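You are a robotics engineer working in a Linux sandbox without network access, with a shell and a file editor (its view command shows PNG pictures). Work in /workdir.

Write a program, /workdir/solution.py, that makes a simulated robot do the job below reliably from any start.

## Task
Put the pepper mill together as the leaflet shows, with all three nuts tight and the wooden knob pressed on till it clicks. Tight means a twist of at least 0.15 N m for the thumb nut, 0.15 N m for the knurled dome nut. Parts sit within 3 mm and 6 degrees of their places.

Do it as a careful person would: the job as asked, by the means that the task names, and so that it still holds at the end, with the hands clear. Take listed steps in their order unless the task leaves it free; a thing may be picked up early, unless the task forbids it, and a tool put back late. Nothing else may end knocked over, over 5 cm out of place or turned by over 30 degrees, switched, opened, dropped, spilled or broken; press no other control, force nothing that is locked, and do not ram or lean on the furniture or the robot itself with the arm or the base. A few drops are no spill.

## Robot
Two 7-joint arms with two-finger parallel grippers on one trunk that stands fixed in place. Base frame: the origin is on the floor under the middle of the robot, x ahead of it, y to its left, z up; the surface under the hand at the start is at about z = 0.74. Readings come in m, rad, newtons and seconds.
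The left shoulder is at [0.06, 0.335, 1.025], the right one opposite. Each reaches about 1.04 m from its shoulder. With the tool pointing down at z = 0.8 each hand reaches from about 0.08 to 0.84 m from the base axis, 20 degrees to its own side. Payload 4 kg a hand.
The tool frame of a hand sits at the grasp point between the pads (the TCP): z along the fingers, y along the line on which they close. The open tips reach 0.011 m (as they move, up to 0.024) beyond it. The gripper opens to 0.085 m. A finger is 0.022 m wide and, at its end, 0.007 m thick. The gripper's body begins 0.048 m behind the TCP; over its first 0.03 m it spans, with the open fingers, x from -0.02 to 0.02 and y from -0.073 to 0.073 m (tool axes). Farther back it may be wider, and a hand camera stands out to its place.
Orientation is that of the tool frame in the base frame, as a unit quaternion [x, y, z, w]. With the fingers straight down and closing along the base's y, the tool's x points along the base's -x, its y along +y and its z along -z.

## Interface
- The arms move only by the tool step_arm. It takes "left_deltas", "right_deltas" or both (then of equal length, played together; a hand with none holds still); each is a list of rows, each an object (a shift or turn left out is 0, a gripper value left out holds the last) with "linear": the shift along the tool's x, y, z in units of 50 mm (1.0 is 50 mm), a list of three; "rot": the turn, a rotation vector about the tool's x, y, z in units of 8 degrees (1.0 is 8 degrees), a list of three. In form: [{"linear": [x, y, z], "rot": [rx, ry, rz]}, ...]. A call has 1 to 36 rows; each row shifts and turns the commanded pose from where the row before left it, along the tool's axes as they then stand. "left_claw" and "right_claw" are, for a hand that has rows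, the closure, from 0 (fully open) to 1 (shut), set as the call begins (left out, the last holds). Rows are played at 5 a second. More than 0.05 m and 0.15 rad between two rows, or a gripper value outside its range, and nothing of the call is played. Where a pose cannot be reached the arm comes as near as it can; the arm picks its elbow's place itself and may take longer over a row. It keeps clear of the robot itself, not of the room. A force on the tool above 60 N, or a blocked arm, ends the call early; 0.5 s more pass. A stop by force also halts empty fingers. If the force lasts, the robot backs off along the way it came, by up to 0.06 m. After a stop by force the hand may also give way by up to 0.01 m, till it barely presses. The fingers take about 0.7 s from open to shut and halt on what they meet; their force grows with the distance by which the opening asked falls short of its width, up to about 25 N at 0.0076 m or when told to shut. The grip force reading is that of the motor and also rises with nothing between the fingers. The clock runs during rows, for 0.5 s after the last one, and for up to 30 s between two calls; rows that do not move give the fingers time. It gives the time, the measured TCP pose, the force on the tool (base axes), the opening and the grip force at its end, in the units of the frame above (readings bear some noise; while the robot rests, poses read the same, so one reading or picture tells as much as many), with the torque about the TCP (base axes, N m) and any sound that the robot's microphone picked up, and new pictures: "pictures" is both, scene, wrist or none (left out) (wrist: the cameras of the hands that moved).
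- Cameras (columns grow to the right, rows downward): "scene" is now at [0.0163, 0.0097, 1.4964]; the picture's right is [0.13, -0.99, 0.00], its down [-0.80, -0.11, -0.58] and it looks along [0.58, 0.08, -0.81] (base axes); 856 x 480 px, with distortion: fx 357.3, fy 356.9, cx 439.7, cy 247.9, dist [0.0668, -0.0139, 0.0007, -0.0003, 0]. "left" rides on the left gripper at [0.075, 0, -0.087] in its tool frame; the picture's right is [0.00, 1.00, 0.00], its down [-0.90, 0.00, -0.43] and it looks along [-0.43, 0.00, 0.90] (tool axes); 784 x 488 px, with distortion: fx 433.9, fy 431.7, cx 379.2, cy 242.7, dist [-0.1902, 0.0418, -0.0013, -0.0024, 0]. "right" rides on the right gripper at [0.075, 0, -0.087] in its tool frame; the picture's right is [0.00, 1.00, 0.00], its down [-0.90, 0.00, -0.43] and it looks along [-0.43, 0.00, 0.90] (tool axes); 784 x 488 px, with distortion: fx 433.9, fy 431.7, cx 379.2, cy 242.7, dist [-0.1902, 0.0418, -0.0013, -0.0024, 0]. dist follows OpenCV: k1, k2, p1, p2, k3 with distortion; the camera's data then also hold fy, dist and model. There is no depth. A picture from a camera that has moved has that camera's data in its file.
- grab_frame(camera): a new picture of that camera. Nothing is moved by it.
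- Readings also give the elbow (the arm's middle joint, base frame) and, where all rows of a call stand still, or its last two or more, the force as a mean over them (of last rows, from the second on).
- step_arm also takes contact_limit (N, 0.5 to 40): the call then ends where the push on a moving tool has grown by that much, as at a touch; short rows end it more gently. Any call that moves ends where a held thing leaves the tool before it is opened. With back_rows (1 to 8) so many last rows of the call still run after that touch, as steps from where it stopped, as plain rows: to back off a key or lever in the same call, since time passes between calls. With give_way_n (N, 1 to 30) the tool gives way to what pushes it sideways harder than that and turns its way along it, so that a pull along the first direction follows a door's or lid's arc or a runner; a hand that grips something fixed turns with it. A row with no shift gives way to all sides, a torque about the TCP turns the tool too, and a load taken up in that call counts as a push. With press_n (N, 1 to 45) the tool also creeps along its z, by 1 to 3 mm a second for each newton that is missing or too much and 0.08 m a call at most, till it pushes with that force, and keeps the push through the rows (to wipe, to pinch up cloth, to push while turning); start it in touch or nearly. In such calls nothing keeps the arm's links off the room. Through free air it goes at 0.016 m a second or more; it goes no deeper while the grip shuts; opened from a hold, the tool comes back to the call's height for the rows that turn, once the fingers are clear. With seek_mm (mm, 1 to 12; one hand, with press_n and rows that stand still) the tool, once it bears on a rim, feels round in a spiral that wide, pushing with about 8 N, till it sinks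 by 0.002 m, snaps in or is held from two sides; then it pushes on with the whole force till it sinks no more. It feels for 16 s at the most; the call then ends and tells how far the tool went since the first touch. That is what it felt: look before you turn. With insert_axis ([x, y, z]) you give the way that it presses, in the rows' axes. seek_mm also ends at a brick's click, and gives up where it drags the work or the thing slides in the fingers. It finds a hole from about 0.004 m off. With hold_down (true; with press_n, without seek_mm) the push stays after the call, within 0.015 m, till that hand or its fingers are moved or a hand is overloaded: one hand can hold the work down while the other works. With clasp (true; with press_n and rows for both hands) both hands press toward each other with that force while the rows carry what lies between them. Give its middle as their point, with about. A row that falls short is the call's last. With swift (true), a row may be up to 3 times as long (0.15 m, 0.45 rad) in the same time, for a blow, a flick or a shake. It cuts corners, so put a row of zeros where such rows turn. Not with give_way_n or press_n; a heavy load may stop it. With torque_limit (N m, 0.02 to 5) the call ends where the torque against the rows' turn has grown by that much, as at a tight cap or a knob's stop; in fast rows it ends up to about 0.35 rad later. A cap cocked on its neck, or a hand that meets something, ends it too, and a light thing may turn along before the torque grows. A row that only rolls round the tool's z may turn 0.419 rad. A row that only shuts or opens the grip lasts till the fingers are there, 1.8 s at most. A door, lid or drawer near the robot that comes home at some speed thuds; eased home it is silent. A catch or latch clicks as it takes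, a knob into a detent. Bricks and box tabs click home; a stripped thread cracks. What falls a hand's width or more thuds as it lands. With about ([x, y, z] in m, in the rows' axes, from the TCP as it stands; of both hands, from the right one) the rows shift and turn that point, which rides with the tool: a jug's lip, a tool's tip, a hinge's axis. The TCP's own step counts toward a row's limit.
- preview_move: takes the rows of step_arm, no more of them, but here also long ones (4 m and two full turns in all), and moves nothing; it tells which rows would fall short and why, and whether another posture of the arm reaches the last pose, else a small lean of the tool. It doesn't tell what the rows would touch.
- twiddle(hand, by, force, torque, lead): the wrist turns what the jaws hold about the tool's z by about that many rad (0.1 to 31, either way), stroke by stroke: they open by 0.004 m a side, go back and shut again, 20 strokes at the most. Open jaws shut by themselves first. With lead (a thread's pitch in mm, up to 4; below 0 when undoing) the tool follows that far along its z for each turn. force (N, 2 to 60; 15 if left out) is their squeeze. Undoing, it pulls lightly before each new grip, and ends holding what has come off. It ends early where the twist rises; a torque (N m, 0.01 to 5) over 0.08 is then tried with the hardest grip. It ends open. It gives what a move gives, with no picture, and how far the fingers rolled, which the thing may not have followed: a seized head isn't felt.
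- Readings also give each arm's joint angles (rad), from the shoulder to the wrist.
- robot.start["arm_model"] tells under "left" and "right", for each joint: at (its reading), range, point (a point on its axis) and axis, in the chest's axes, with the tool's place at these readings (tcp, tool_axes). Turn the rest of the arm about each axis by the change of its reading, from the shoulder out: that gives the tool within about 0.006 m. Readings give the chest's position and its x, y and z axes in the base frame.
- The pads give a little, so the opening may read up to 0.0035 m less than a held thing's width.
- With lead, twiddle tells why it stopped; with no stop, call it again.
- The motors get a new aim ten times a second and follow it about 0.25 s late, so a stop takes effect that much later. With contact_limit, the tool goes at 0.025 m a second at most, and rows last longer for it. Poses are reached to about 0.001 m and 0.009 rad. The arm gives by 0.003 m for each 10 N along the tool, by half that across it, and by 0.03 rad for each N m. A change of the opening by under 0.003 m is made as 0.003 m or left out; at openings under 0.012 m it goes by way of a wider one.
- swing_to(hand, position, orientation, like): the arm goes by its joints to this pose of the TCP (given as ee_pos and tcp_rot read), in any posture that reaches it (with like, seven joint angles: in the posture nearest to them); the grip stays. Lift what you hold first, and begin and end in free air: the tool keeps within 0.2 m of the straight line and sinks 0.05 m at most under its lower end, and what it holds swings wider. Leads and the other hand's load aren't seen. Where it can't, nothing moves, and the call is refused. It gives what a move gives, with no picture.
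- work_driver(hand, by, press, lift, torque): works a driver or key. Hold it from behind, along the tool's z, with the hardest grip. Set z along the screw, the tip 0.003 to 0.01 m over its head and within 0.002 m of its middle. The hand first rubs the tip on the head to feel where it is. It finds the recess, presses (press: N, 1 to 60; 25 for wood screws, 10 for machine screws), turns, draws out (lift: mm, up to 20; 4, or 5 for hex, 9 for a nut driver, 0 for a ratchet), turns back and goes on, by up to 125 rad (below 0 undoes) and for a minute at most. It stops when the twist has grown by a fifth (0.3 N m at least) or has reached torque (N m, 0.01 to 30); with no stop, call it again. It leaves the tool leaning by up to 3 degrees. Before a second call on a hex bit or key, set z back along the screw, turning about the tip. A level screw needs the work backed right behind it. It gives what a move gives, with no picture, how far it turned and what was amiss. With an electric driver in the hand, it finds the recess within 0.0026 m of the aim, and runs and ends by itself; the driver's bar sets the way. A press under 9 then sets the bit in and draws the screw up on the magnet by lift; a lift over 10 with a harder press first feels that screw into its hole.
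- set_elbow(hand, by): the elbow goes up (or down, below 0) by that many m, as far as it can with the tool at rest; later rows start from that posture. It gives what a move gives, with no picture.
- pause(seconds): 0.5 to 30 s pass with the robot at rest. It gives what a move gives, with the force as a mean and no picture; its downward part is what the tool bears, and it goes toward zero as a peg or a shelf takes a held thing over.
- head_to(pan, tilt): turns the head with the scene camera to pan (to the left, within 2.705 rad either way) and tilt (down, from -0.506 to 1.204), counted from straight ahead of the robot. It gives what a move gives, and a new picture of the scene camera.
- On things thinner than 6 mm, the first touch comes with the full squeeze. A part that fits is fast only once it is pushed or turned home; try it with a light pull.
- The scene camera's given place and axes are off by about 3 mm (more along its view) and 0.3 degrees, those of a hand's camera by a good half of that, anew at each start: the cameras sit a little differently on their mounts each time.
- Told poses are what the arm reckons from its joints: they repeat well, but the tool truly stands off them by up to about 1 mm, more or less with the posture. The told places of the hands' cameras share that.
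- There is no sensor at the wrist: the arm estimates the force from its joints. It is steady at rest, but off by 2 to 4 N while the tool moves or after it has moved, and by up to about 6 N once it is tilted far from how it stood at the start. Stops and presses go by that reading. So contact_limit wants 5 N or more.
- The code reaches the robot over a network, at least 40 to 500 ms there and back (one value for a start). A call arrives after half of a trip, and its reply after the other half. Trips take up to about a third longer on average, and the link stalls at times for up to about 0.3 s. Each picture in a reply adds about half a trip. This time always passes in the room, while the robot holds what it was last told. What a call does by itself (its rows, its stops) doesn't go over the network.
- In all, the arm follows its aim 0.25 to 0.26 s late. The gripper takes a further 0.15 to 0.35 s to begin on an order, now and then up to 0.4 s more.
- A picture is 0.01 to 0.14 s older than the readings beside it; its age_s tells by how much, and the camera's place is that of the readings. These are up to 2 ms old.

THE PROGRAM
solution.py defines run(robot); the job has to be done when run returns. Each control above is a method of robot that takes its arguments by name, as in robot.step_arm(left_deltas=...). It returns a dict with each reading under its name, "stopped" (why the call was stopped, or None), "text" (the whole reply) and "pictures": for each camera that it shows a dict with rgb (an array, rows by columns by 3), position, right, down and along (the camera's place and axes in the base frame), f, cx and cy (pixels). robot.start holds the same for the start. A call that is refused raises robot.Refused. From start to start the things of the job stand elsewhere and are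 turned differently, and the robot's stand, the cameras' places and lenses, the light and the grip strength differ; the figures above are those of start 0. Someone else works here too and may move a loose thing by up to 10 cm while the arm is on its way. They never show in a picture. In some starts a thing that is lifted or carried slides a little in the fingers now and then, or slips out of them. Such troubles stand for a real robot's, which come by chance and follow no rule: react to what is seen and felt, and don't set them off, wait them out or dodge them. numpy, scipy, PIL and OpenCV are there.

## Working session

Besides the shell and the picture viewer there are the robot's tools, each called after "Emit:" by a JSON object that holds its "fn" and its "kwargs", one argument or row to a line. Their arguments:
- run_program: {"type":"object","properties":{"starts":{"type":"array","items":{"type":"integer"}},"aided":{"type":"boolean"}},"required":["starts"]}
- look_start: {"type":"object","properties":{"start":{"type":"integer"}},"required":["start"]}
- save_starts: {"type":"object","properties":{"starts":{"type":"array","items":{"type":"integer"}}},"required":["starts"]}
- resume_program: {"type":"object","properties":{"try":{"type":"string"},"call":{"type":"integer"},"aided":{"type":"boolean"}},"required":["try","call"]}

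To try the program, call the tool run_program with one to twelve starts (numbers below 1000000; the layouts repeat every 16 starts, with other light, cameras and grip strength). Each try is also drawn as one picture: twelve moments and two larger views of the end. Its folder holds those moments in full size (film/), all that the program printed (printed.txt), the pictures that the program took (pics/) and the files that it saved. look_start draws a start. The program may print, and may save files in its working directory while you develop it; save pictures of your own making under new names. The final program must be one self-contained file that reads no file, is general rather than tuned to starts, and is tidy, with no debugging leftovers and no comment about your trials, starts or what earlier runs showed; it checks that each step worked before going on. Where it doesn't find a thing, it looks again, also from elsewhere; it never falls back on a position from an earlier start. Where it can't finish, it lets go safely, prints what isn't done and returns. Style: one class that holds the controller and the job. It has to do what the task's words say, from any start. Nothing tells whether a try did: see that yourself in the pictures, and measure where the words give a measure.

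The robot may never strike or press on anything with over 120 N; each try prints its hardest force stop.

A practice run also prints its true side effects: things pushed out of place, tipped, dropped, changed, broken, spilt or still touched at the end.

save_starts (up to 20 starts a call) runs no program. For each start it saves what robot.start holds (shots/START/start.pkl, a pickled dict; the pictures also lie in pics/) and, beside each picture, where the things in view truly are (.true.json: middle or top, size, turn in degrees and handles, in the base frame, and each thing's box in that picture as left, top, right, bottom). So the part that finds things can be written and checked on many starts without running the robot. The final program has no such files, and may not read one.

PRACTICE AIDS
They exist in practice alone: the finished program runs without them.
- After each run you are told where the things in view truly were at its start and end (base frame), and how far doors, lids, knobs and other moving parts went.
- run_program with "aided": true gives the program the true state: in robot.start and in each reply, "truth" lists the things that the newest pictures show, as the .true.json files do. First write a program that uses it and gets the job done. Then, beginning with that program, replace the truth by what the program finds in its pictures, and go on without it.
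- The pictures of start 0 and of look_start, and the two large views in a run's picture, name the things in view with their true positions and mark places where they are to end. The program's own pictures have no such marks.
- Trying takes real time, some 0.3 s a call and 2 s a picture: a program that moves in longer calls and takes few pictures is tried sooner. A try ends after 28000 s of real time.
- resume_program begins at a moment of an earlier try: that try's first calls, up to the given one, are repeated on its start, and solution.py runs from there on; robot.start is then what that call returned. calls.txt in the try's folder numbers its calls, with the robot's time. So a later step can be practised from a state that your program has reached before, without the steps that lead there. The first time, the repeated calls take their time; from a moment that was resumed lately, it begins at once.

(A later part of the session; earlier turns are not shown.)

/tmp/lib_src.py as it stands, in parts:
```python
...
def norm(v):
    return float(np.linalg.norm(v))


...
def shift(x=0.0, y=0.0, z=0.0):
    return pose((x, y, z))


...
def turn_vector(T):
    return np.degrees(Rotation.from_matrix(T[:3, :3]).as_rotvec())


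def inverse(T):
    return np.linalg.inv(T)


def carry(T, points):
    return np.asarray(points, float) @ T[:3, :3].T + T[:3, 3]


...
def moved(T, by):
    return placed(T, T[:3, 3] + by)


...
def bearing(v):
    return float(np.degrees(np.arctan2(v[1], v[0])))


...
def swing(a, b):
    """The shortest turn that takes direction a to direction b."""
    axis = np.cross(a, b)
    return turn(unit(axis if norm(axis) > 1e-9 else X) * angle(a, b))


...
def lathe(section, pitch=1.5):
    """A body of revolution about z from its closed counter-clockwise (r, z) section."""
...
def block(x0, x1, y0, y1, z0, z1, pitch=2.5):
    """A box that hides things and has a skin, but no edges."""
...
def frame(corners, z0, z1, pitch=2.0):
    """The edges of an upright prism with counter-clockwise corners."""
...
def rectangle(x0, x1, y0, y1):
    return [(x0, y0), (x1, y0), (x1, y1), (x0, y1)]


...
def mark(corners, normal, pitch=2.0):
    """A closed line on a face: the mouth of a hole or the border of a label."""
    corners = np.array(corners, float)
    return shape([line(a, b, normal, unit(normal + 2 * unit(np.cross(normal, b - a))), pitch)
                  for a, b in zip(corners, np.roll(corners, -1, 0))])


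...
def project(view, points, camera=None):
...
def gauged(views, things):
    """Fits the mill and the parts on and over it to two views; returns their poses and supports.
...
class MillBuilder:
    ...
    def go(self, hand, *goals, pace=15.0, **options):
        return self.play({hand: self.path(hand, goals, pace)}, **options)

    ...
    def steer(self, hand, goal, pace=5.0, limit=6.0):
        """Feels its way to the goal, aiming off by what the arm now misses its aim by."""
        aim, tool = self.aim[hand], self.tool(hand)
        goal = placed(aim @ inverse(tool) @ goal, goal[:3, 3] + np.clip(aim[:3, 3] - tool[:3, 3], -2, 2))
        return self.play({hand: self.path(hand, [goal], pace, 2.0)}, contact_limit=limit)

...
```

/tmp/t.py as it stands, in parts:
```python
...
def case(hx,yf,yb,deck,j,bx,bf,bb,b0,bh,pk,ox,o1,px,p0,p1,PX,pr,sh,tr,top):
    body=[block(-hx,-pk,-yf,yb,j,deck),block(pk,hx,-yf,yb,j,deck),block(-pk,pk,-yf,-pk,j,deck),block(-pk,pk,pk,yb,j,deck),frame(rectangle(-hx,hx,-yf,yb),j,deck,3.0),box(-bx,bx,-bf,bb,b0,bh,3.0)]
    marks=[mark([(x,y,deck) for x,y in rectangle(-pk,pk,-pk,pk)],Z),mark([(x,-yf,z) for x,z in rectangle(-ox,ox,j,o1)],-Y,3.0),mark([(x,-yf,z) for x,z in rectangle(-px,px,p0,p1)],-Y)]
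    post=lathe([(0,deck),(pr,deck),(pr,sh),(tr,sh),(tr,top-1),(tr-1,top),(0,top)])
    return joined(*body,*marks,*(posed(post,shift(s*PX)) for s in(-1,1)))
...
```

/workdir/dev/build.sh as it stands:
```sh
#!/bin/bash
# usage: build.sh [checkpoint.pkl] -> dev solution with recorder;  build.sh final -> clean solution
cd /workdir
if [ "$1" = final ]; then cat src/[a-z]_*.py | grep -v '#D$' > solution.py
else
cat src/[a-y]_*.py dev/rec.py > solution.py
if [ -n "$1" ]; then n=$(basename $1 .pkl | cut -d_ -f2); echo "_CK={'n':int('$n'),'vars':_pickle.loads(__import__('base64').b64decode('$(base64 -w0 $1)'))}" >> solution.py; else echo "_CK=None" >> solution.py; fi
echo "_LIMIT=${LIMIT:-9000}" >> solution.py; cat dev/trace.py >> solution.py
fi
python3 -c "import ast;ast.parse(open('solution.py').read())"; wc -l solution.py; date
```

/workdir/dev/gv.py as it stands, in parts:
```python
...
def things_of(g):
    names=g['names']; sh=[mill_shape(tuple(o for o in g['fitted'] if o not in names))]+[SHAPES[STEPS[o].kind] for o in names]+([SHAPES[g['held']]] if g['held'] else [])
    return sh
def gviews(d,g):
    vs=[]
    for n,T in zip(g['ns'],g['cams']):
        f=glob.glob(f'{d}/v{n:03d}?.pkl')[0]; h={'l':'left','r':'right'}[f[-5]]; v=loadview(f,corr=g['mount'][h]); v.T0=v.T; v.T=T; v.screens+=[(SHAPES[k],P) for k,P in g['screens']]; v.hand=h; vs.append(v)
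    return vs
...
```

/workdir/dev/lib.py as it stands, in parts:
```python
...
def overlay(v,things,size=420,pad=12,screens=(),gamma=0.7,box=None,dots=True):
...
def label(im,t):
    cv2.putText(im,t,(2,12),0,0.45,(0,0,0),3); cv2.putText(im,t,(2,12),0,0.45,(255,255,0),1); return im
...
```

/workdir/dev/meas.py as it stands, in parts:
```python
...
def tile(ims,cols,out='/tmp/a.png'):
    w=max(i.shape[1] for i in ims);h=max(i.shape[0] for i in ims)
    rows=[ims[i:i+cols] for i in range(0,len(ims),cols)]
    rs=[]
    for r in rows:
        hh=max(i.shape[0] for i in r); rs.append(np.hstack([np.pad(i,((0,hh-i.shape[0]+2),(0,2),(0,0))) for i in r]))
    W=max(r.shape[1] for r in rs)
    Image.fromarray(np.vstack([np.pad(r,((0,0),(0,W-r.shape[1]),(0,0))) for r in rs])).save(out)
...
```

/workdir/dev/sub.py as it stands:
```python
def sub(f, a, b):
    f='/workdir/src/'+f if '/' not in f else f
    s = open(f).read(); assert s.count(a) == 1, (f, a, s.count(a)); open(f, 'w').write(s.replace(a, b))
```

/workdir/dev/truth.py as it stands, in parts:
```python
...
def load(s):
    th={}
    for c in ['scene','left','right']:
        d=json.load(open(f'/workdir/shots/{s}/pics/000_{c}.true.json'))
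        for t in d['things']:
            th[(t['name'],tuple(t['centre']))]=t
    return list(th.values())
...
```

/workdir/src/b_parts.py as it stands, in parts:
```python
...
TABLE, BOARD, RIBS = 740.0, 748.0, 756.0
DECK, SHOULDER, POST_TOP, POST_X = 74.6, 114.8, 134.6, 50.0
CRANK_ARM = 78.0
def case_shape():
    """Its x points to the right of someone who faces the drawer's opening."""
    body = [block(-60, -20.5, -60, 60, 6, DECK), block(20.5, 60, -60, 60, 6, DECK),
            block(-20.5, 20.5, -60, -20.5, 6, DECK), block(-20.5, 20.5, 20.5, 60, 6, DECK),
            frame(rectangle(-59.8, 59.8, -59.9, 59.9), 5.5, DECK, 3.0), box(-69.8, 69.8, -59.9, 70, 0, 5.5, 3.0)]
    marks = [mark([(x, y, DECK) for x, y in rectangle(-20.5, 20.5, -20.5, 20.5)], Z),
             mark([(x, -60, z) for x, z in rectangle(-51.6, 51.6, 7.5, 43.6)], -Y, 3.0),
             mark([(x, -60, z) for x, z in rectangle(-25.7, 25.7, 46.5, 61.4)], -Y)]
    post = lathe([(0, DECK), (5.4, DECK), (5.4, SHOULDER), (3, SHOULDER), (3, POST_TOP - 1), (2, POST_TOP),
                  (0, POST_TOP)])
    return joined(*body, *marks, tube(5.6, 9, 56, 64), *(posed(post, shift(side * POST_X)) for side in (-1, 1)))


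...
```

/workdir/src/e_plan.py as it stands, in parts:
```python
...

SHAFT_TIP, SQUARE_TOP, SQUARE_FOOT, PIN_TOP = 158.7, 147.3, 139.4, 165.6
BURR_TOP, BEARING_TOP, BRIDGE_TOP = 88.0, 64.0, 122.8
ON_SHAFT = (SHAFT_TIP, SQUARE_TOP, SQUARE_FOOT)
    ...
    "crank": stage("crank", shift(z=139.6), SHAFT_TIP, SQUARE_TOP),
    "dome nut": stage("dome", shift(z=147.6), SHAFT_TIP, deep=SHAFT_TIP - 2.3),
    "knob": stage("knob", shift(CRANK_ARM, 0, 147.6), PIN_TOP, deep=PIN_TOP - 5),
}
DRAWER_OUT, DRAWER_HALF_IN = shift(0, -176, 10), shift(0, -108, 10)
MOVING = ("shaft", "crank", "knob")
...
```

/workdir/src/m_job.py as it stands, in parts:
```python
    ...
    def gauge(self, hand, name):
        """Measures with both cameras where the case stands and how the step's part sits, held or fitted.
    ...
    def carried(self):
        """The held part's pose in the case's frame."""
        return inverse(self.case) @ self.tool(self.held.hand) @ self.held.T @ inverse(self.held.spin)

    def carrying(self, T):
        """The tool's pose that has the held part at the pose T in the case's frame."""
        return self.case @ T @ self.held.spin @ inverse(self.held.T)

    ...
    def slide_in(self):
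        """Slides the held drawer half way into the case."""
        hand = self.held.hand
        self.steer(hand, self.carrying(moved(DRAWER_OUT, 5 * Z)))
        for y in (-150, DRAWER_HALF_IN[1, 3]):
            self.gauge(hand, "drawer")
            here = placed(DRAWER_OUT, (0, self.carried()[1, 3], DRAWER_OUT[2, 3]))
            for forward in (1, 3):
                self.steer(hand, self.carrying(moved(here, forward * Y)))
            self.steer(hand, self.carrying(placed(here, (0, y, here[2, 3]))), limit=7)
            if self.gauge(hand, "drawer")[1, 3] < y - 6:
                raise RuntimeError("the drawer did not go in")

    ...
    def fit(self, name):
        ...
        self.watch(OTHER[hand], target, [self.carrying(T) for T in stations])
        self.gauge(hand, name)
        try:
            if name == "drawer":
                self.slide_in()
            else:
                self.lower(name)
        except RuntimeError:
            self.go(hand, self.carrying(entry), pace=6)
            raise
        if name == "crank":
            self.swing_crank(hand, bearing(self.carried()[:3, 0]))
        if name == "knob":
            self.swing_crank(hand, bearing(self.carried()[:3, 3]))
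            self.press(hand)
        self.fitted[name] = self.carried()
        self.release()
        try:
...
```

View /tmp/a.png

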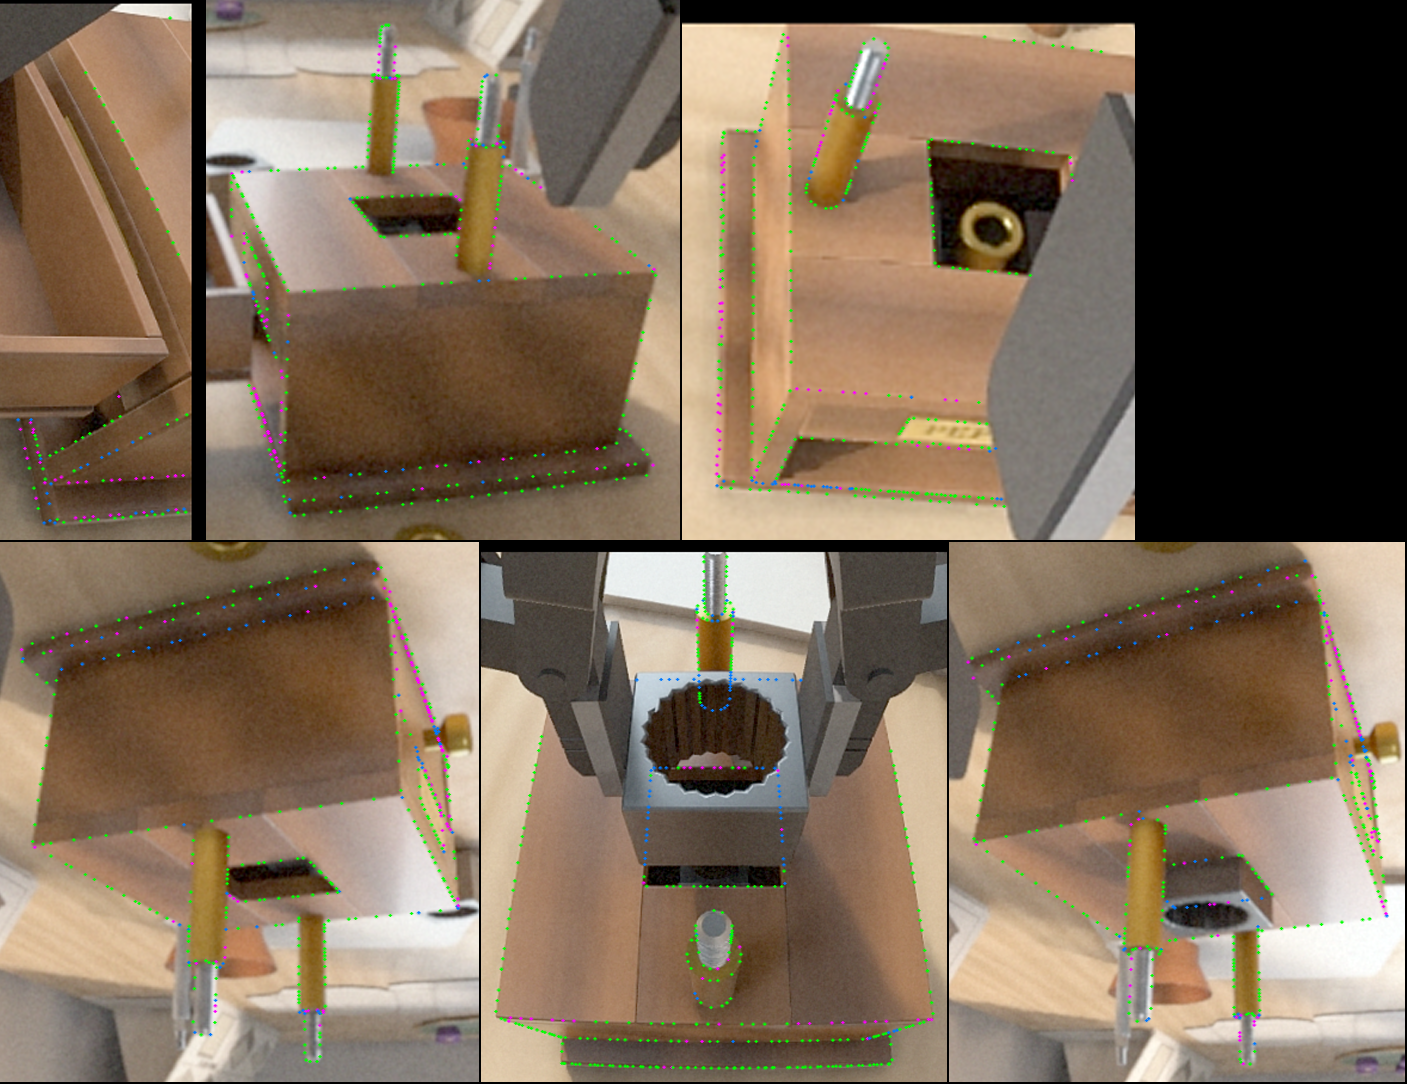

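```bash
cd /workdir && cat > /tmp/e.py <<'E'
from sub import sub
sub('b_parts.py',"DECK, SHOULDER, POST_TOP, POST_X = 74.6, 114.8, 134.6, 50.0","DECK, SHOULDER, POST_TOP, POST_X = 75.0, 115.0, 134.8, 50.0")
sub('b_parts.py','''    body = [block(-60, -20.5, -60, 60, 6, DECK), block(20.5, 60, -60, 60, 6, DECK),
            block(-20.5, 20.5, -60, -20.5, 6, DECK), block(-20.5, 20.5, 20.5, 60, 6, DECK),
            frame(rectangle(-59.8, 59.8, -59.9, 59.9), 5.5, DECK, 3.0), box(-69.8, 69.8, -59.9, 70, 0, 5.5, 3.0)]
    marks = [mark([(x, y, DECK) for x, y in rectangle(-20.5, 20.5, -20.5, 20.5)], Z),
             mark([(x, -60, z) for x, z in rectangle(-51.6, 51.6, 7.5, 43.6)], -Y, 3.0),
             mark([(x, -60, z) for x, z in rectangle(-25.7, 25.7, 46.5, 61.4)], -Y)]
    post = lathe([(0, DECK), (5.4, DECK), (5.4, SHOULDER), (3, SHOULDER), (3, POST_TOP - 1), (2, POST_TOP),
''','''    wall, pocket = 59.7, 20.55
    body = [block(-wall, -pocket, -wall, wall, 7, DECK), block(pocket, wall, -wall, wall, 7, DECK),
            block(-pocket, pocket, -wall, -pocket, 7, DECK), block(-pocket, pocket, pocket, wall, 7, DECK),
            frame(rectangle(-wall, wall, -wall, wall), 7.7, DECK, 3.0), box(-69.5, 69.5, -wall, 69.6, 0.9, 6.7, 3.0)]
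    marks = [mark([(x, y, DECK) for x, y in rectangle(-pocket, pocket, -pocket, pocket)], Z),
             mark([(x, -wall, z) for x, z in rectangle(-52.5, 52.5, 7.7, 44.1)], -Y, 3.0),
             mark([(x, -wall, z) for x, z in rectangle(-25.1, 25.1, 46.4, 62.2)], -Y)]
    post = lathe([(0, DECK), (5.3, DECK), (5.3, SHOULDER), (3, SHOULDER), (3, POST_TOP - 1), (2, POST_TOP),
''')
sub('e_plan.py',"158.7, 147.3, 139.4, 165.6","158.8, 147.4, 139.5, 165.8")
sub('e_plan.py',"88.0, 64.0, 122.8","88.0, 64.0, 123.0")
sub('e_plan.py',"z=131.6","z=131.8"); sub('e_plan.py',"z=139.6","z=139.8"); sub('e_plan.py',"shift(z=147.6)","shift(z=147.8)"); sub('e_plan.py',"0, 147.6)","0, 147.8)")
sub('e_plan.py',"shift(0, -176, 10), shift(0, -108, 10)","shift(0, -176, 10.7), shift(0, -108, 10.2)")
sub('m_job.py',"for y in (-150, DRAWER_HALF_IN[1, 3]):","for y in (-160, DRAWER_HALF_IN[1, 3]):")
sub('m_job.py',"""            self.gauge(hand, "drawer")
            here =""","""            here =""")
sub('m_job.py',"""        self.steer(hand, self.carrying(moved(DRAWER_OUT, 5 * Z)))
""","""        self.steer(hand, self.carrying(moved(DRAWER_OUT, 3 * Z)))
        self.gauge(hand, "drawer")
""")
sub('m_job.py',"""[1, 3] < y - 6:""","""[1, 3] < y - 4:""")
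E
dev/py /tmp/e.py; cat > dev/rg.py <<'E'
"""rg.py run n... : re-run the gauge on recorded views"""
from gv import *
def regauge(d,n):
    g=pickle.load(open(f'{d}/g{int(n):03d}.pkl','rb')); vs=gviews(d,g); sh=things_of(g)
    for v in vs: v.T=v.T0
    things=[(s,*b) for s,b in zip(sh,g['before'])]; poses,sup=gauged(vs,things); return g,vs,things,poses,sup
def text(g,vs,things,poses,sup):
    C=poses[0]; dd=inverse(things[0][1])@C; out=[f'case {sup[0]:.2f} d{dd[:3,3]} {bearing(dd[:3,0]):.1f} cam{carry(vs[1].T@inverse(vs[1].T0),carry(C,110*Z))-carry(C,110*Z)}']
    for n,th,T,u in zip(g['names']+['HELD'],things[1:],poses[1:],sup[1:]):
        l=inverse(C)@T; out.append(f'| {n} {u:.2f} {l[:3,3]} lean{turn_vector(swing(Z,l[:3,2]))[:2]} y{bearing(l[:3,0]):.1f}'+(f' d{carry(inverse(th[1]@th[2]),carry(T,th[2][:3,3]))}' if n=='HELD' else ''))
    return ' '.join(out)
if __name__=='__main__':
    np.set_printoptions(precision=1); d='/workdir/runs/'+sys.argv[1]; ims=[]
    for n in sys.argv[2:]:
        g,vs,things,poses,sup=r=regauge(d,n); print(n,g['name'],text(*r))
        for v in vs:
            box=None
            if 'ZOOM' in os.environ:
                *c,r=map(float,os.environ['ZOOM'].split(',')); p=carry(poses[0],c); q=project(v,p); k=r*v.focal[0]/norm(p-v.T[:3,3]); box=(*(q-k),*(q+k))
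            ims.append(label(overlay(v,[(t[0],T) for t,T in zip(things,poses)],int(os.environ.get('SIZE',500)),box=box,dots='RAW' not in os.environ),f"{n} {g['name']} {v.hand}"))
    tile(ims,int(os.environ.get('COLS',2)))
E
dev/py rg.py 011_start0 35 38 43
```

```text
35 drawer case 0.68 d[-0.6  0.5 -0. ] 0.2 cam[ 0.7 -1.  -0.4] | HELD 0.71 [  -0.1 -175.7   38.6] lean[ 0.5 -1.2] y-0.4 d[-0.5 -0.1  0.3]
38 drawer case 0.72 d[ 1.  -1.2  0.4] 0.0 cam[ 0.5 -1.1 -0.2] | HELD 0.69 [  -0.8 -175.4   14.1] lean[-0.2 -1.5] y0.2 d[ 0.3 -0.2 -0.4]
43 drawer case 0.68 d[1.4 7.  0.5] -3.2 cam[ 0.8 -0.7  0.2] | HELD 0.66 [   8.  -156.8    9.2] lean[ 0.1 -1.3] y3.3 d[ 0.2 -0.1  0.6]
```

```bash
cd /workdir && grep -h twiddle runs/007_start0/log.txt | cut -c1-520 | tail -2; grep -ihE 'heard|sound|thud|click' runs/*/log.txt | cut -c1-400 | head -5; python3 - <<'E'
import pickle,glob
f=sorted(glob.glob('/workdir/runs/008_start0/v*.pkl'))[-1]; print(list(pickle.load(open(f,'rb'))['st']))
E
cat > /tmp/e.py <<'E'
from sub import sub
sub('m_job.py',"""            self.go(hand, self.carrying(entry), pace=6)
""","""            back = (entry - self.carried())[:3, 3] * (Y if name == "drawer" else Z)
            self.go(hand, moved(self.aim[hand], self.case[:3, :3] @ back), pace=6)
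""")
E
dev/py /tmp/e.py; dev/py fake.py blind 5 | tail -3 | cut -c1-200; LIMIT=5000 dev/build.sh
```

```text
29 t=472.7 w=566 twiddle tw<nut<main {'hand': 'right', 'by': 31, 'force': 15, 'torque': 0.25, 'lead': 1.0} r:[559.3, 41.6, 890.2] F[-1.0, -1.1, -0.1] g35.6/0.0 q67=[1.293, -2.026] STOP the twist at the wrist rose to the torque asked for stops so far: 1 fingers rolled: 8.831 strokes: 5 stopped: the twist at the wrist rose to the torque asked for
31 t=485.3 w=601 twiddle tw<nut<main {'hand': 'right', 'by': 31, 'force': 15, 'torque': 0.25, 'lead': 1.0} r:[559.3, 41.5, 890.4] F[-1.3, -0.3, -0.5] g35.6/0.1 q67=[1.302, -2.058] STOP the twist at the wrist rose to the torque asked for stops so far: 1 fingers rolled: 0.035 strokes: 2 stopped: the twist at the wrist rose to the torque asked for
206 t=280.4 w=677 step_arm knob<main {'right_deltas': 6, 'press_n': 30} r:[577.5, -51.4, 836.6] F[0.4, -1.2, 1.3] g29.3/32.8 q67=[1.056, 0.948]  heard: thud
   # 30 [77.3  0.7 57.4] [ 0.4 -1.2  1.3] ['left_mean force', 'right_mean force', "right joints allow a turn about the tool's z of", 'heard']
205 t=523.1 w=1206 step_arm release<knob<main {'right_deltas': 6} r:[622.9, -51.2, 974.3] F[-0.3, 0.5, -1.5] g41.7/0.0 q67=[1.73, 1.264]  heard: thud
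['stopped', 'time', 'left_ee_pos', 'left_tcp_rot', 'left_force', 'left_moment', 'left_finger_gap', 'left_gripper_force', 'left_joint angles', 'left_elbow', 'right_ee_pos', 'right_tcp_rot', 'right_force', 'right_moment', 'right_finger_gap', 'right_gripper_force', 'right_joint angles', 'right_elbow', 'chest position', 'chest axes', 'head pan, tilt', 'stops so far', 'taken', 'arm_model', "left joints allow a turn about the tool's z of", "right joints allow a turn about the tool's z of", 'left_mean force', 'right_mean force', 'stopped in row 13 (right hand)', 'fingers rolled', 'strokes', 'stopped in row 12 (right hand)', 'stopped in row 9 (right hand)', 'stopped in row 8 (right hand)', 'stopped in row 18 (right hand)', 'stopped in row 1 (right hand)', 'stopped in row 2 (right hand)', 'stopped in row 3 (right hand)', 'right hand out of reach, approached as far as the arm can', 'stopped in row 15 (right hand)']
wall 31 cpu 32 calls 332 done 13
sim time 1352
case [-0. -0.  0.] | drawer [ -0.  -56.5  10.7] | burr [-0. -0. 58.] | shaft [-0. -0. 50.] | cone [-0. -0. 64.] | hopper [-0. -0. 75.] | bridge [ -0.  -0. 115.] | bush [ -0.  -0. 115.] | collar [ -0. 
2105 solution.py
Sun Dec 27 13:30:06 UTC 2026
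```

Emit:
{"fn": "run_program", "kwargs": {
  "starts": [0,1,5,8,12,14],
  "aided": true
}}

```text
start 0: the program ran to its end; ended at 2060 s after 709 calls; force stops 0; side effects: none; picture: runs/012_start0/film.png
truly, at the start (base frame, m): pepper mill case middle [0.556, 0.093, 0.807], turned -82.0 degrees; mill drawer middle [0.49, 0.434, 0.765], turned 15.0 degrees; square outer burr middle [0.482, 0.286, 0.763], turned 20.0 degrees; mill shaft middle [0.648, 0.279, 0.803], turned -99.0 degrees; cone burr middle [0.702, 0.46, 0.769], turned 162.0 degrees; copper hopper middle [0.653, 0.38, 0.768], turned -99.0 degrees; mill bridge middle [0.687, -0.198, 0.76], turned -90.0 degrees; brass bush middle [0.539, -0.02, 0.748], turned 118.0 degrees; steel collar middle [0.575, -0.2, 0.752], turned -90.0 degrees; mill crank middle [0.635, -0.192, 0.769], turned -90.0 degrees; thumb nut middle [0.645, -0.086, 0.755], turned -44.0 degrees; thumb nut middle [0.587, -0.144, 0.755], turned 100.0 degrees; knurled dome nut middle [0.41, -0.046, 0.749], turned -45.0 degrees; wooden crank knob middle [0.696, 0.06, 0.757], turned -33.0 degrees; ribbed white board middle [0.595, -0.2, 0.75], turned -90.0 degrees
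truly, at the end (base frame, m): pepper mill case middle [0.552, 0.09, 0.807], turned -83.0 degrees; mill drawer middle [0.533, 0.088, 0.765], turned -82.0 degrees; square outer burr middle [0.547, 0.09, 0.813], turned -172.0 degrees; cone burr middle [0.547, 0.09, 0.825], turned 21.0 degrees; copper hopper middle [0.548, 0.089, 0.835], turned 59.0 degrees; mill bridge middle [0.547, 0.09, 0.859], turned -83.0 degrees; steel collar middle [0.548, 0.089, 0.876], turned -151.0 degrees; mill crank middle [0.552, 0.052, 0.893], turned -82.0 degrees; thumb nut middle [0.554, 0.04, 0.87], turned -97.0 degrees; thumb nut middle [0.541, 0.139, 0.87], turned -168.0 degrees; knurled dome nut middle [0.547, 0.089, 0.898], turned 120.0 degrees; wooden crank knob middle [0.558, 0.013, 0.905], turned -26.0 degrees; folded orange t-shirt middle [0.555, -0.474, 0.771], turned -89.0 degrees; folded grey t-shirt middle [0.565, -0.47, 0.75], turned -91.0 degrees; white cake box right front ear middle [0.311, 0.75, 0.741], turned to -0.0 degrees (shut 90.0, open 0.0); white cake box right side middle [0.418, 0.749, 0.741], turned to -0.0 degrees (shut 90.0, open 0.0)
truly, parts that move: white cake box right lid wing turns from 90 (shut) to 0 (open) degrees: 0 at the start, 0 to 0 on the way, 0 at the end; white cake box right front ear turns from 90 (shut) to 0 (open) degrees: -0 at the start, -0 to -0 on the way, -0 at the end; white cake box right side turns from 90 (shut) to 0 (open) degrees: -0 at the start, -0 to -0 on the way, -0 at the end
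568 TROUBLE knob the knob did not stay on its seat
595 TROUBLE knob the case was not found
622 TROUBLE knob the case was not found
650 TROUBLE knob the case was not found
677 TROUBLE knob the case was not found
704 TROUBLE knob the case was not found
Not done: knob (the case was not found).
wall 4606 cpu 314 calls 709 done 12

start 1: the program ran to its end; ended at 410 s after 179 calls; force stops 0; side effects: none; picture: runs/012_start1/film.png
truly, at the start (base frame, m): pepper mill case middle [0.557, -0.027, 0.807], turned -66.0 degrees; mill drawer middle [0.48, 0.335, 0.765], turned -20.0 degrees; square outer burr middle [0.506, 0.124, 0.762], turned 54.0 degrees; mill shaft middle [0.68, 0.16, 0.803], turned -90.0 degrees; cone burr middle [0.327, 0.122, 0.761], turned -122.0 degrees; copper hopper middle [0.717, 0.345, 0.766], turned 169.0 degrees; mill bridge middle [0.687, -0.348, 0.76], turned -90.0 degrees; brass bush middle [0.644, -0.175, 0.748], turned -133.0 degrees; steel collar middle [0.575, -0.35, 0.752], turned -90.0 degrees; mill crank middle [0.635, -0.342, 0.769], turned -90.0 degrees; thumb nut middle [0.396, -0.2, 0.747], turned -70.0 degrees; thumb nut middle [0.536, -0.263, 0.755], turned 33.0 degrees; knurled dome nut middle [0.752, -0.381, 0.749], turned 103.0 degrees; wooden crank knob middle [0.484, -0.415, 0.765], turned -130.0 degrees; ribbed white board middle [0.595, -0.35, 0.75], turned -90.0 degrees; large white board middle [0.595, 0.25, 0.759], turned -90.0 degrees
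truly, at the end (base frame, m): pepper mill case middle [0.581, -0.019, 0.807], turned -71.0 degrees; mill drawer middle [0.514, -0.043, 0.764], turned -71.0 degrees; square outer burr middle [0.506, 0.124, 0.762], turned 54.0 degrees; mill shaft middle [0.68, 0.16, 0.803], turned -90.0 degrees; cone burr middle [0.327, 0.122, 0.761], turned -122.0 degrees; copper hopper middle [0.717, 0.345, 0.766], turned 169.0 degrees; mill bridge middle [0.687, -0.348, 0.76], turned -90.0 degrees; brass bush middle [0.644, -0.175, 0.748], turned -133.0 degrees; steel collar middle [0.575, -0.35, 0.752], turned -90.0 degrees; mill crank middle [0.635, -0.342, 0.769], turned -90.0 degrees; thumb nut middle [0.396, -0.2, 0.747], turned -70.0 degrees; thumb nut middle [0.536, -0.263, 0.755], turned 33.0 degrees; knurled dome nut middle [0.752, -0.381, 0.749], turned 103.0 degrees; wooden crank knob middle [0.484, -0.415, 0.765], turned -130.0 degrees; white cake box right front ear middle [0.311, 0.6, 0.741], turned to -0.0 degrees (shut 90.0, open 0.0); white cake box right side middle [0.418, 0.599, 0.741], turned to -0.0 degrees (shut 90.0, open 0.0)
truly, parts that move: white cake box right side turns from 90 (shut) to 0 (open) degrees: -0 at the start, -0 to -0 on the way, -0 at the end; white cake box right front ear turns from 90 (shut) to 0 (open) degrees: -0 at the start, -0 to -0 on the way, -0 at the end; white cake box right back ear turns from 90 (shut) to 0 (open) degrees: 0 at the start, 0 to 0 on the way, 0 at the end; white cake box right lid wing turns from 90 (shut) to 0 (open) degrees: 0 at the start, 0 to 0 on the way, 0 at the end
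44 TROUBLE drawer the drawer did not go in
65 TROUBLE drawer the drawer did not go in
86 TROUBLE drawer the drawer did not go in
125 TROUBLE drawer the drawer did not go in
146 TROUBLE drawer the drawer did not go in
175 TROUBLE drawer the drawer did not stay on its seat
Not done: drawer, outer burr, shaft, cone burr, hopper, bridge, left thumb nut, right thumb nut, bush, collar, crank, dome nut, knob (the drawer did not stay on its seat).
wall 1001 cpu 119 calls 179 done 0

start 5: the program ran to its end; ended at 904 s after 349 calls; force stops 0; side effects: none; picture: runs/012_start5/film.png
truly, at the start (base frame, m): pepper mill case middle [0.587, 0.022, 0.807], turned -80.0 degrees; mill drawer middle [0.517, 0.418, 0.764], turned -20.0 degrees; square outer burr middle [0.453, 0.227, 0.755], turned -41.0 degrees; mill shaft middle [0.73, 0.26, 0.803], turned -90.0 degrees; cone burr middle [0.509, 0.3, 0.765], turned -69.0 degrees; copper hopper middle [0.699, 0.454, 0.768], turned 169.0 degrees; mill bridge middle [0.737, -0.248, 0.76], turned -90.0 degrees; brass bush middle [0.582, -0.279, 0.756], turned 88.0 degrees; steel collar middle [0.625, -0.25, 0.752], turned -90.0 degrees; mill crank middle [0.685, -0.242, 0.769], turned -90.0 degrees; thumb nut middle [0.41, -0.026, 0.747], turned 140.0 degrees; thumb nut middle [0.718, -0.002, 0.747], turned 127.0 degrees; knurled dome nut middle [0.648, -0.102, 0.749], turned 180.0 degrees; wooden crank knob middle [0.596, -0.104, 0.757], turned 75.0 degrees; ribbed white board middle [0.645, -0.25, 0.75], turned -90.0 degrees; folded orange t-shirt middle [0.605, -0.524, 0.771], turned -89.0 degrees
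truly, at the end (base frame, m): pepper mill case middle [0.587, 0.022, 0.807], turned -80.0 degrees; mill drawer middle [0.568, 0.018, 0.765], turned -80.0 degrees; square outer burr middle [0.583, 0.02, 0.813], turned 10.0 degrees; mill shaft middle [0.583, 0.021, 0.845], turned -89.0 degrees; cone burr middle [0.583, 0.02, 0.825], turned 35.0 degrees; copper hopper middle [0.522, 0.187, 0.76], turned -148.0 degrees; mill bridge middle [0.737, -0.248, 0.76], turned -90.0 degrees; brass bush middle [0.582, -0.279, 0.756], turned 88.0 degrees; steel collar middle [0.625, -0.25, 0.752], turned -90.0 degrees; mill crank middle [0.685, -0.242, 0.769], turned -90.0 degrees; thumb nut middle [0.481, 0.121, 0.747], turned 140.0 degrees; thumb nut middle [0.718, -0.002, 0.747], turned 127.0 degrees; knurled dome nut middle [0.648, -0.102, 0.749], turned 180.0 degrees; wooden crank knob middle [0.596, -0.104, 0.757], turned 75.0 degrees; white cake box right front ear middle [0.361, 0.7, 0.741], turned to -0.0 degrees (shut 90.0, open 0.0); folded orange t-shirt middle [0.605, -0.524, 0.771], turned -89.0 degrees
truly, parts that move: white cake box right front ear turns from 90 (shut) to 0 (open) degrees: -0 at the start, -0 to -0 on the way, -0 at the end; white cake box right side turns from 90 (shut) to 0 (open) degrees: -0 at the start, -0 to -0 on the way, -0 at the end; white cake box right back ear turns from 90 (shut) to 0 (open) degrees: 0 at the start, 0 to 0 on the way, 0 at the end; white cake box right lid wing turns from 90 (shut) to 0 (open) degrees: 0 at the start, 0 to 0 on the way, 0 at the end
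94 TROUBLE outer burr stopped in row 4 (left hand): the held thing left the tool; the commanded pose is now the measured one
169 TROUBLE shaft the shaft did not come down to its seat
270 TROUBLE hopper the hopper did not come down to its seat
273 TROUBLE hopper stopped in row 17 (left hand): the held thing left the tool; the commanded pose is now the measured one
313 TROUBLE hopper no grip on the hopper is within reach
324 TROUBLE hopper no grip on the hopper is within reach
335 TROUBLE hopper no grip on the hopper is within reach
346 TROUBLE hopper no grip on the hopper is within reach
Not done: hopper, bridge, left thumb nut, right thumb nut, bush, collar, crank, dome nut, knob (no grip on the hopper is within reach).
wall 1851 cpu 234 calls 349 done 4

start 8: the program ran to its end; ended at 745 s after 275 calls; force stops 0; side effects: none; picture: runs/012_start8/film.png
truly, at the start (base frame, m): pepper mill case middle [0.671, 0.061, 0.807], turned -90.0 degrees; mill drawer middle [0.632, 0.373, 0.765], turned -87.0 degrees; square outer burr middle [0.767, 0.493, 0.755], turned 83.0 degrees; mill shaft middle [0.767, 0.231, 0.803], turned -87.0 degrees; cone burr middle [0.603, 0.255, 0.769], turned 130.0 degrees; copper hopper middle [0.766, 0.396, 0.768], turned -140.0 degrees; mill bridge middle [0.787, -0.248, 0.76], turned -90.0 degrees; brass bush middle [0.547, -0.269, 0.748], turned 168.0 degrees; steel collar middle [0.675, -0.25, 0.752], turned -90.0 degrees; mill crank middle [0.735, -0.242, 0.769], turned -90.0 degrees; thumb nut middle [0.623, -0.323, 0.755], turned -15.0 degrees; thumb nut middle [0.762, -0.085, 0.747], turned 150.0 degrees; knurled dome nut middle [0.446, -0.228, 0.749], turned 144.0 degrees; wooden crank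 knob middle [0.481, -0.367, 0.757], turned 33.0 degrees; ribbed white board middle [0.695, -0.25, 0.75], turned -90.0 degrees; large white board middle [0.678, 0.317, 0.759], turned -87.0 degrees
truly, at the end (base frame, m): pepper mill case middle [0.574, 0.06, 0.807], turned -91.0 degrees; mill drawer middle [0.485, 0.061, 0.762], turned -91.0 degrees; square outer burr middle [0.767, 0.493, 0.755], turned 83.0 degrees; mill shaft middle [0.767, 0.231, 0.803], turned -87.0 degrees; cone burr middle [0.603, 0.255, 0.769], turned 130.0 degrees; copper hopper middle [0.766, 0.396, 0.768], turned -140.0 degrees; mill bridge middle [0.787, -0.248, 0.76], turned -90.0 degrees; brass bush middle [0.547, -0.269, 0.748], turned 168.0 degrees; steel collar middle [0.675, -0.25, 0.752], turned -90.0 degrees; mill crank middle [0.735, -0.242, 0.769], turned -90.0 degrees; thumb nut middle [0.623, -0.323, 0.755], turned -15.0 degrees; thumb nut middle [0.762, -0.085, 0.747], turned 150.0 degrees; knurled dome nut middle [0.446, -0.228, 0.749], turned 144.0 degrees; wooden crank knob middle [0.481, -0.367, 0.757], turned 33.0 degrees; white cake box right side middle [0.518, 0.7, 0.741], turned to -0.0 degrees (shut 90.0, open 0.0); folded orange t-shirt middle [0.655, -0.524, 0.771], turned -89.0 degrees
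truly, parts that move: white cake box right front ear turns from 90 (shut) to 0 (open) degrees: -0 at the start, -0 to -0 on the way, -0 at the end; white cake box right back ear turns from 90 (shut) to 0 (open) degrees: 0 at the start, 0 to 0 on the way, 0 at the end; white cake box right side turns from 90 (shut) to 0 (open) degrees: -0 at the start, -0 to -0 on the way, -0 at the end
52 TROUBLE drawer the drawer did not stay on its seat
72 TROUBLE drawer stopped in row 6 (left hand): the held thing left the tool; the commanded pose is now the measured one
124 TROUBLE drawer the drawer was not found
180 TROUBLE drawer the drawer was not found
225 TROUBLE drawer the drawer was not found
270 TROUBLE drawer the drawer was not found
Not done: drawer, outer burr, shaft, cone burr, hopper, bridge, left thumb nut, right thumb nut, bush, collar, crank, dome nut, knob (the drawer was not found).
wall 1734 cpu 599 calls 275 done 0

start 12: the program ran to its end; ended at 835 s after 381 calls; force stops 0; side effects: none; picture: runs/012_start12/film.png
truly, at the start (base frame, m): pepper mill case middle [0.53, 0.036, 0.807], turned -90.0 degrees; mill drawer middle [0.347, 0.311, 0.757], turned -171.0 degrees; square outer burr middle [0.453, 0.306, 0.763], turned 89.0 degrees; mill shaft middle [0.626, 0.217, 0.803], turned -105.0 degrees; cone burr middle [0.472, 0.21, 0.764], turned -15.0 degrees; copper hopper middle [0.704, 0.324, 0.766], turned 126.0 degrees; mill bridge middle [0.687, -0.298, 0.76], turned -90.0 degrees; brass bush middle [0.661, -0.068, 0.748], turned 33.0 degrees; steel collar middle [0.575, -0.3, 0.752], turned -90.0 degrees; mill crank middle [0.635, -0.292, 0.769], turned -90.0 degrees; thumb nut middle [0.53, -0.351, 0.755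], turned 36.0 degrees; thumb nut middle [0.64, -0.428, 0.751], turned -6.0 degrees; knurled dome nut middle [0.672, -0.173, 0.755], turned 60.0 degrees; wooden crank knob middle [0.458, -0.366, 0.752], turned -119.0 degrees; large white board middle [0.567, 0.326, 0.759], turned -105.0 degrees; ribbed white board middle [0.595, -0.3, 0.75], turned -90.0 degrees
truly, at the end (base frame, m): pepper mill case middle [0.533, 0.033, 0.807], turned -88.0 degrees; mill drawer middle [0.514, 0.033, 0.765], turned -88.0 degrees; square outer burr middle [0.528, 0.032, 0.813], turned -89.0 degrees; mill shaft middle [0.528, 0.033, 0.845], turned -81.0 degrees; cone burr middle [0.529, 0.032, 0.825], turned -3.0 degrees; copper hopper middle [0.79, 0.374, 0.776], turned -145.0 degrees; mill bridge middle [0.687, -0.298, 0.76], turned -90.0 degrees; brass bush middle [0.661, -0.068, 0.748], turned 33.0 degrees; steel collar middle [0.575, -0.3, 0.752], turned -90.0 degrees; mill crank middle [0.635, -0.292, 0.769], turned -90.0 degrees; thumb nut middle [0.53, -0.351, 0.755], turned 36.0 degrees; thumb nut middle [0.64, -0.428, 0.751], turned -6.0 degrees; knurled dome nut middle [0.672, -0.173, 0.755], turned 60.0 degrees; wooden crank knob middle [0.458, -0.366, 0.752], turned -119.0 degrees; folded orange t-shirt middle [0.555, -0.575, 0.771], turned -89.0 degrees; folded grey t-shirt middle [0.565, -0.571, 0.75], turned -91.0 degrees
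truly, parts that move: white cake box right side turns from 90 (shut) to 0 (open) degrees: -0 at the start, -0 to -0 on the way, -0 at the end; white cake box right front ear turns from 90 (shut) to 0 (open) degrees: -0 at the start, -0 to -0 on the way, -0 at the end; white cake box right back ear turns from 90 (shut) to 0 (open) degrees: 0 at the start, 0 to 0 on the way, 0 at the end; white cake box right lid wing turns from 90 (shut) to 0 (open) degrees: 0 at the start, 0 to 0 on the way, 0 at the end
52 TROUBLE drawer the drawer did not stay on its seat
76 TROUBLE drawer the case is no longer where it was
102 TROUBLE drawer the case was not found
129 TROUBLE drawer the case was not found
296 TROUBLE hopper the hopper did not come down to its seat
305 TROUBLE hopper stopped in row 6 (left hand): the held thing left the tool; the commanded pose is now the measured one
345 TROUBLE hopper no grip on the hopper is within reach
356 TROUBLE hopper no grip on the hopper is within reach
367 TROUBLE hopper no grip on the hopper is within reach
378 TROUBLE hopper no grip on the hopper is within reach
Not done: hopper, bridge, left thumb nut, right thumb nut, bush, collar, crank, dome nut, knob (no grip on the hopper is within reach).
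wall 1831 cpu 249 calls 381 done 4

start 14: the program ran to its end; ended at 480 s after 209 calls; force stops 0; side effects: none; picture: runs/012_start14/film.png
truly, at the start (base frame, m): pepper mill case middle [0.518, 0.111, 0.807], turned -81.0 degrees; mill drawer middle [0.568, 0.533, 0.764], turned -2.0 degrees; square outer burr middle [0.575, 0.292, 0.763], turned -160.0 degrees; mill shaft middle [0.68, 0.31, 0.803], turned -90.0 degrees; cone burr middle [0.413, 0.321, 0.761], turned -158.0 degrees; copper hopper middle [0.767, 0.451, 0.76], turned 88.0 degrees; mill bridge middle [0.674, -0.205, 0.76], turned -87.0 degrees; brass bush middle [0.559, -0.081, 0.75], turned -7.0 degrees; steel collar middle [0.562, -0.213, 0.752], turned -87.0 degrees; mill crank middle [0.622, -0.202, 0.769], turned -87.0 degrees; thumb nut middle [0.644, 0.183, 0.747], turned -29.0 degrees; thumb nut middle [0.529, -0.326, 0.755], turned 146.0 degrees; knurled dome nut middle [0.497, -0.039, 0.749], turned -17.0 degrees; wooden crank knob middle [0.47, -0.252, 0.765], turned -116.0 degrees; large white board middle [0.595, 0.4, 0.759], turned -90.0 degrees; ribbed white board middle [0.582, -0.212, 0.75], turned -87.0 degrees
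truly, at the end (base frame, m): pepper mill case middle [0.526, 0.112, 0.807], turned -84.0 degrees; mill drawer middle [0.508, 0.111, 0.765], turned -83.0 degrees; square outer burr middle [0.521, 0.112, 0.813], turned 6.0 degrees; mill shaft middle [0.334, 0.57, 0.745], turned 13.0 degrees; cone burr middle [0.413, 0.321, 0.761], turned -158.0 degrees; copper hopper middle [0.767, 0.451, 0.76], turned 88.0 degrees; mill bridge middle [0.674, -0.205, 0.76], turned -87.0 degrees; brass bush middle [0.559, -0.081, 0.75], turned -7.0 degrees; steel collar middle [0.562, -0.213, 0.752], turned -87.0 degrees; mill crank middle [0.622, -0.202, 0.769], turned -87.0 degrees; thumb nut middle [0.644, 0.183, 0.747], turned -29.0 degrees; thumb nut middle [0.529, -0.326, 0.755], turned 146.0 degrees; knurled dome nut middle [0.497, -0.039, 0.749], turned -17.0 degrees; wooden crank knob middle [0.47, -0.252, 0.765], turned -116.0 degrees; folded orange t-shirt middle [0.555, -0.475, 0.771], turned -89.0 degrees; folded grey t-shirt middle [0.565, -0.471, 0.75], turned -91.0 degrees
truly, parts that move: white cake box right side turns from 90 (shut) to 0 (open) degrees: -0 at the start, -0 to -0 on the way, -0 at the end; white cake box right back ear turns from 90 (shut) to 0 (open) degrees: 0 at the start, 0 to 0 on the way, 0 at the end; white cake box right lid wing turns from 90 (shut) to 0 (open) degrees: 0 at the start, 0 to 0 on the way, 0 at the end; white cake box right front ear turns from 90 (shut) to 0 (open) degrees: -0 at the start, -0 to -0 on the way, -0 at the end
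44 TROUBLE drawer the drawer did not go in
155 TROUBLE shaft the shaft caught on its way down
158 TROUBLE shaft stopped in row 12 (left hand): the held thing left the tool; the commanded pose is now the measured one
173 TROUBLE shaft no grip on the shaft is within reach
184 TROUBLE shaft no grip on the shaft is within reach
195 TROUBLE shaft no grip on the shaft is within reach
206 TROUBLE shaft no grip on the shaft is within reach
Not done: shaft, cone burr, hopper, bridge, left thumb nut, right thumb nut, bush, collar, crank, dome nut, knob (no grip on the shaft is within reach).
wall 1073 cpu 138 calls 209 done 2
```

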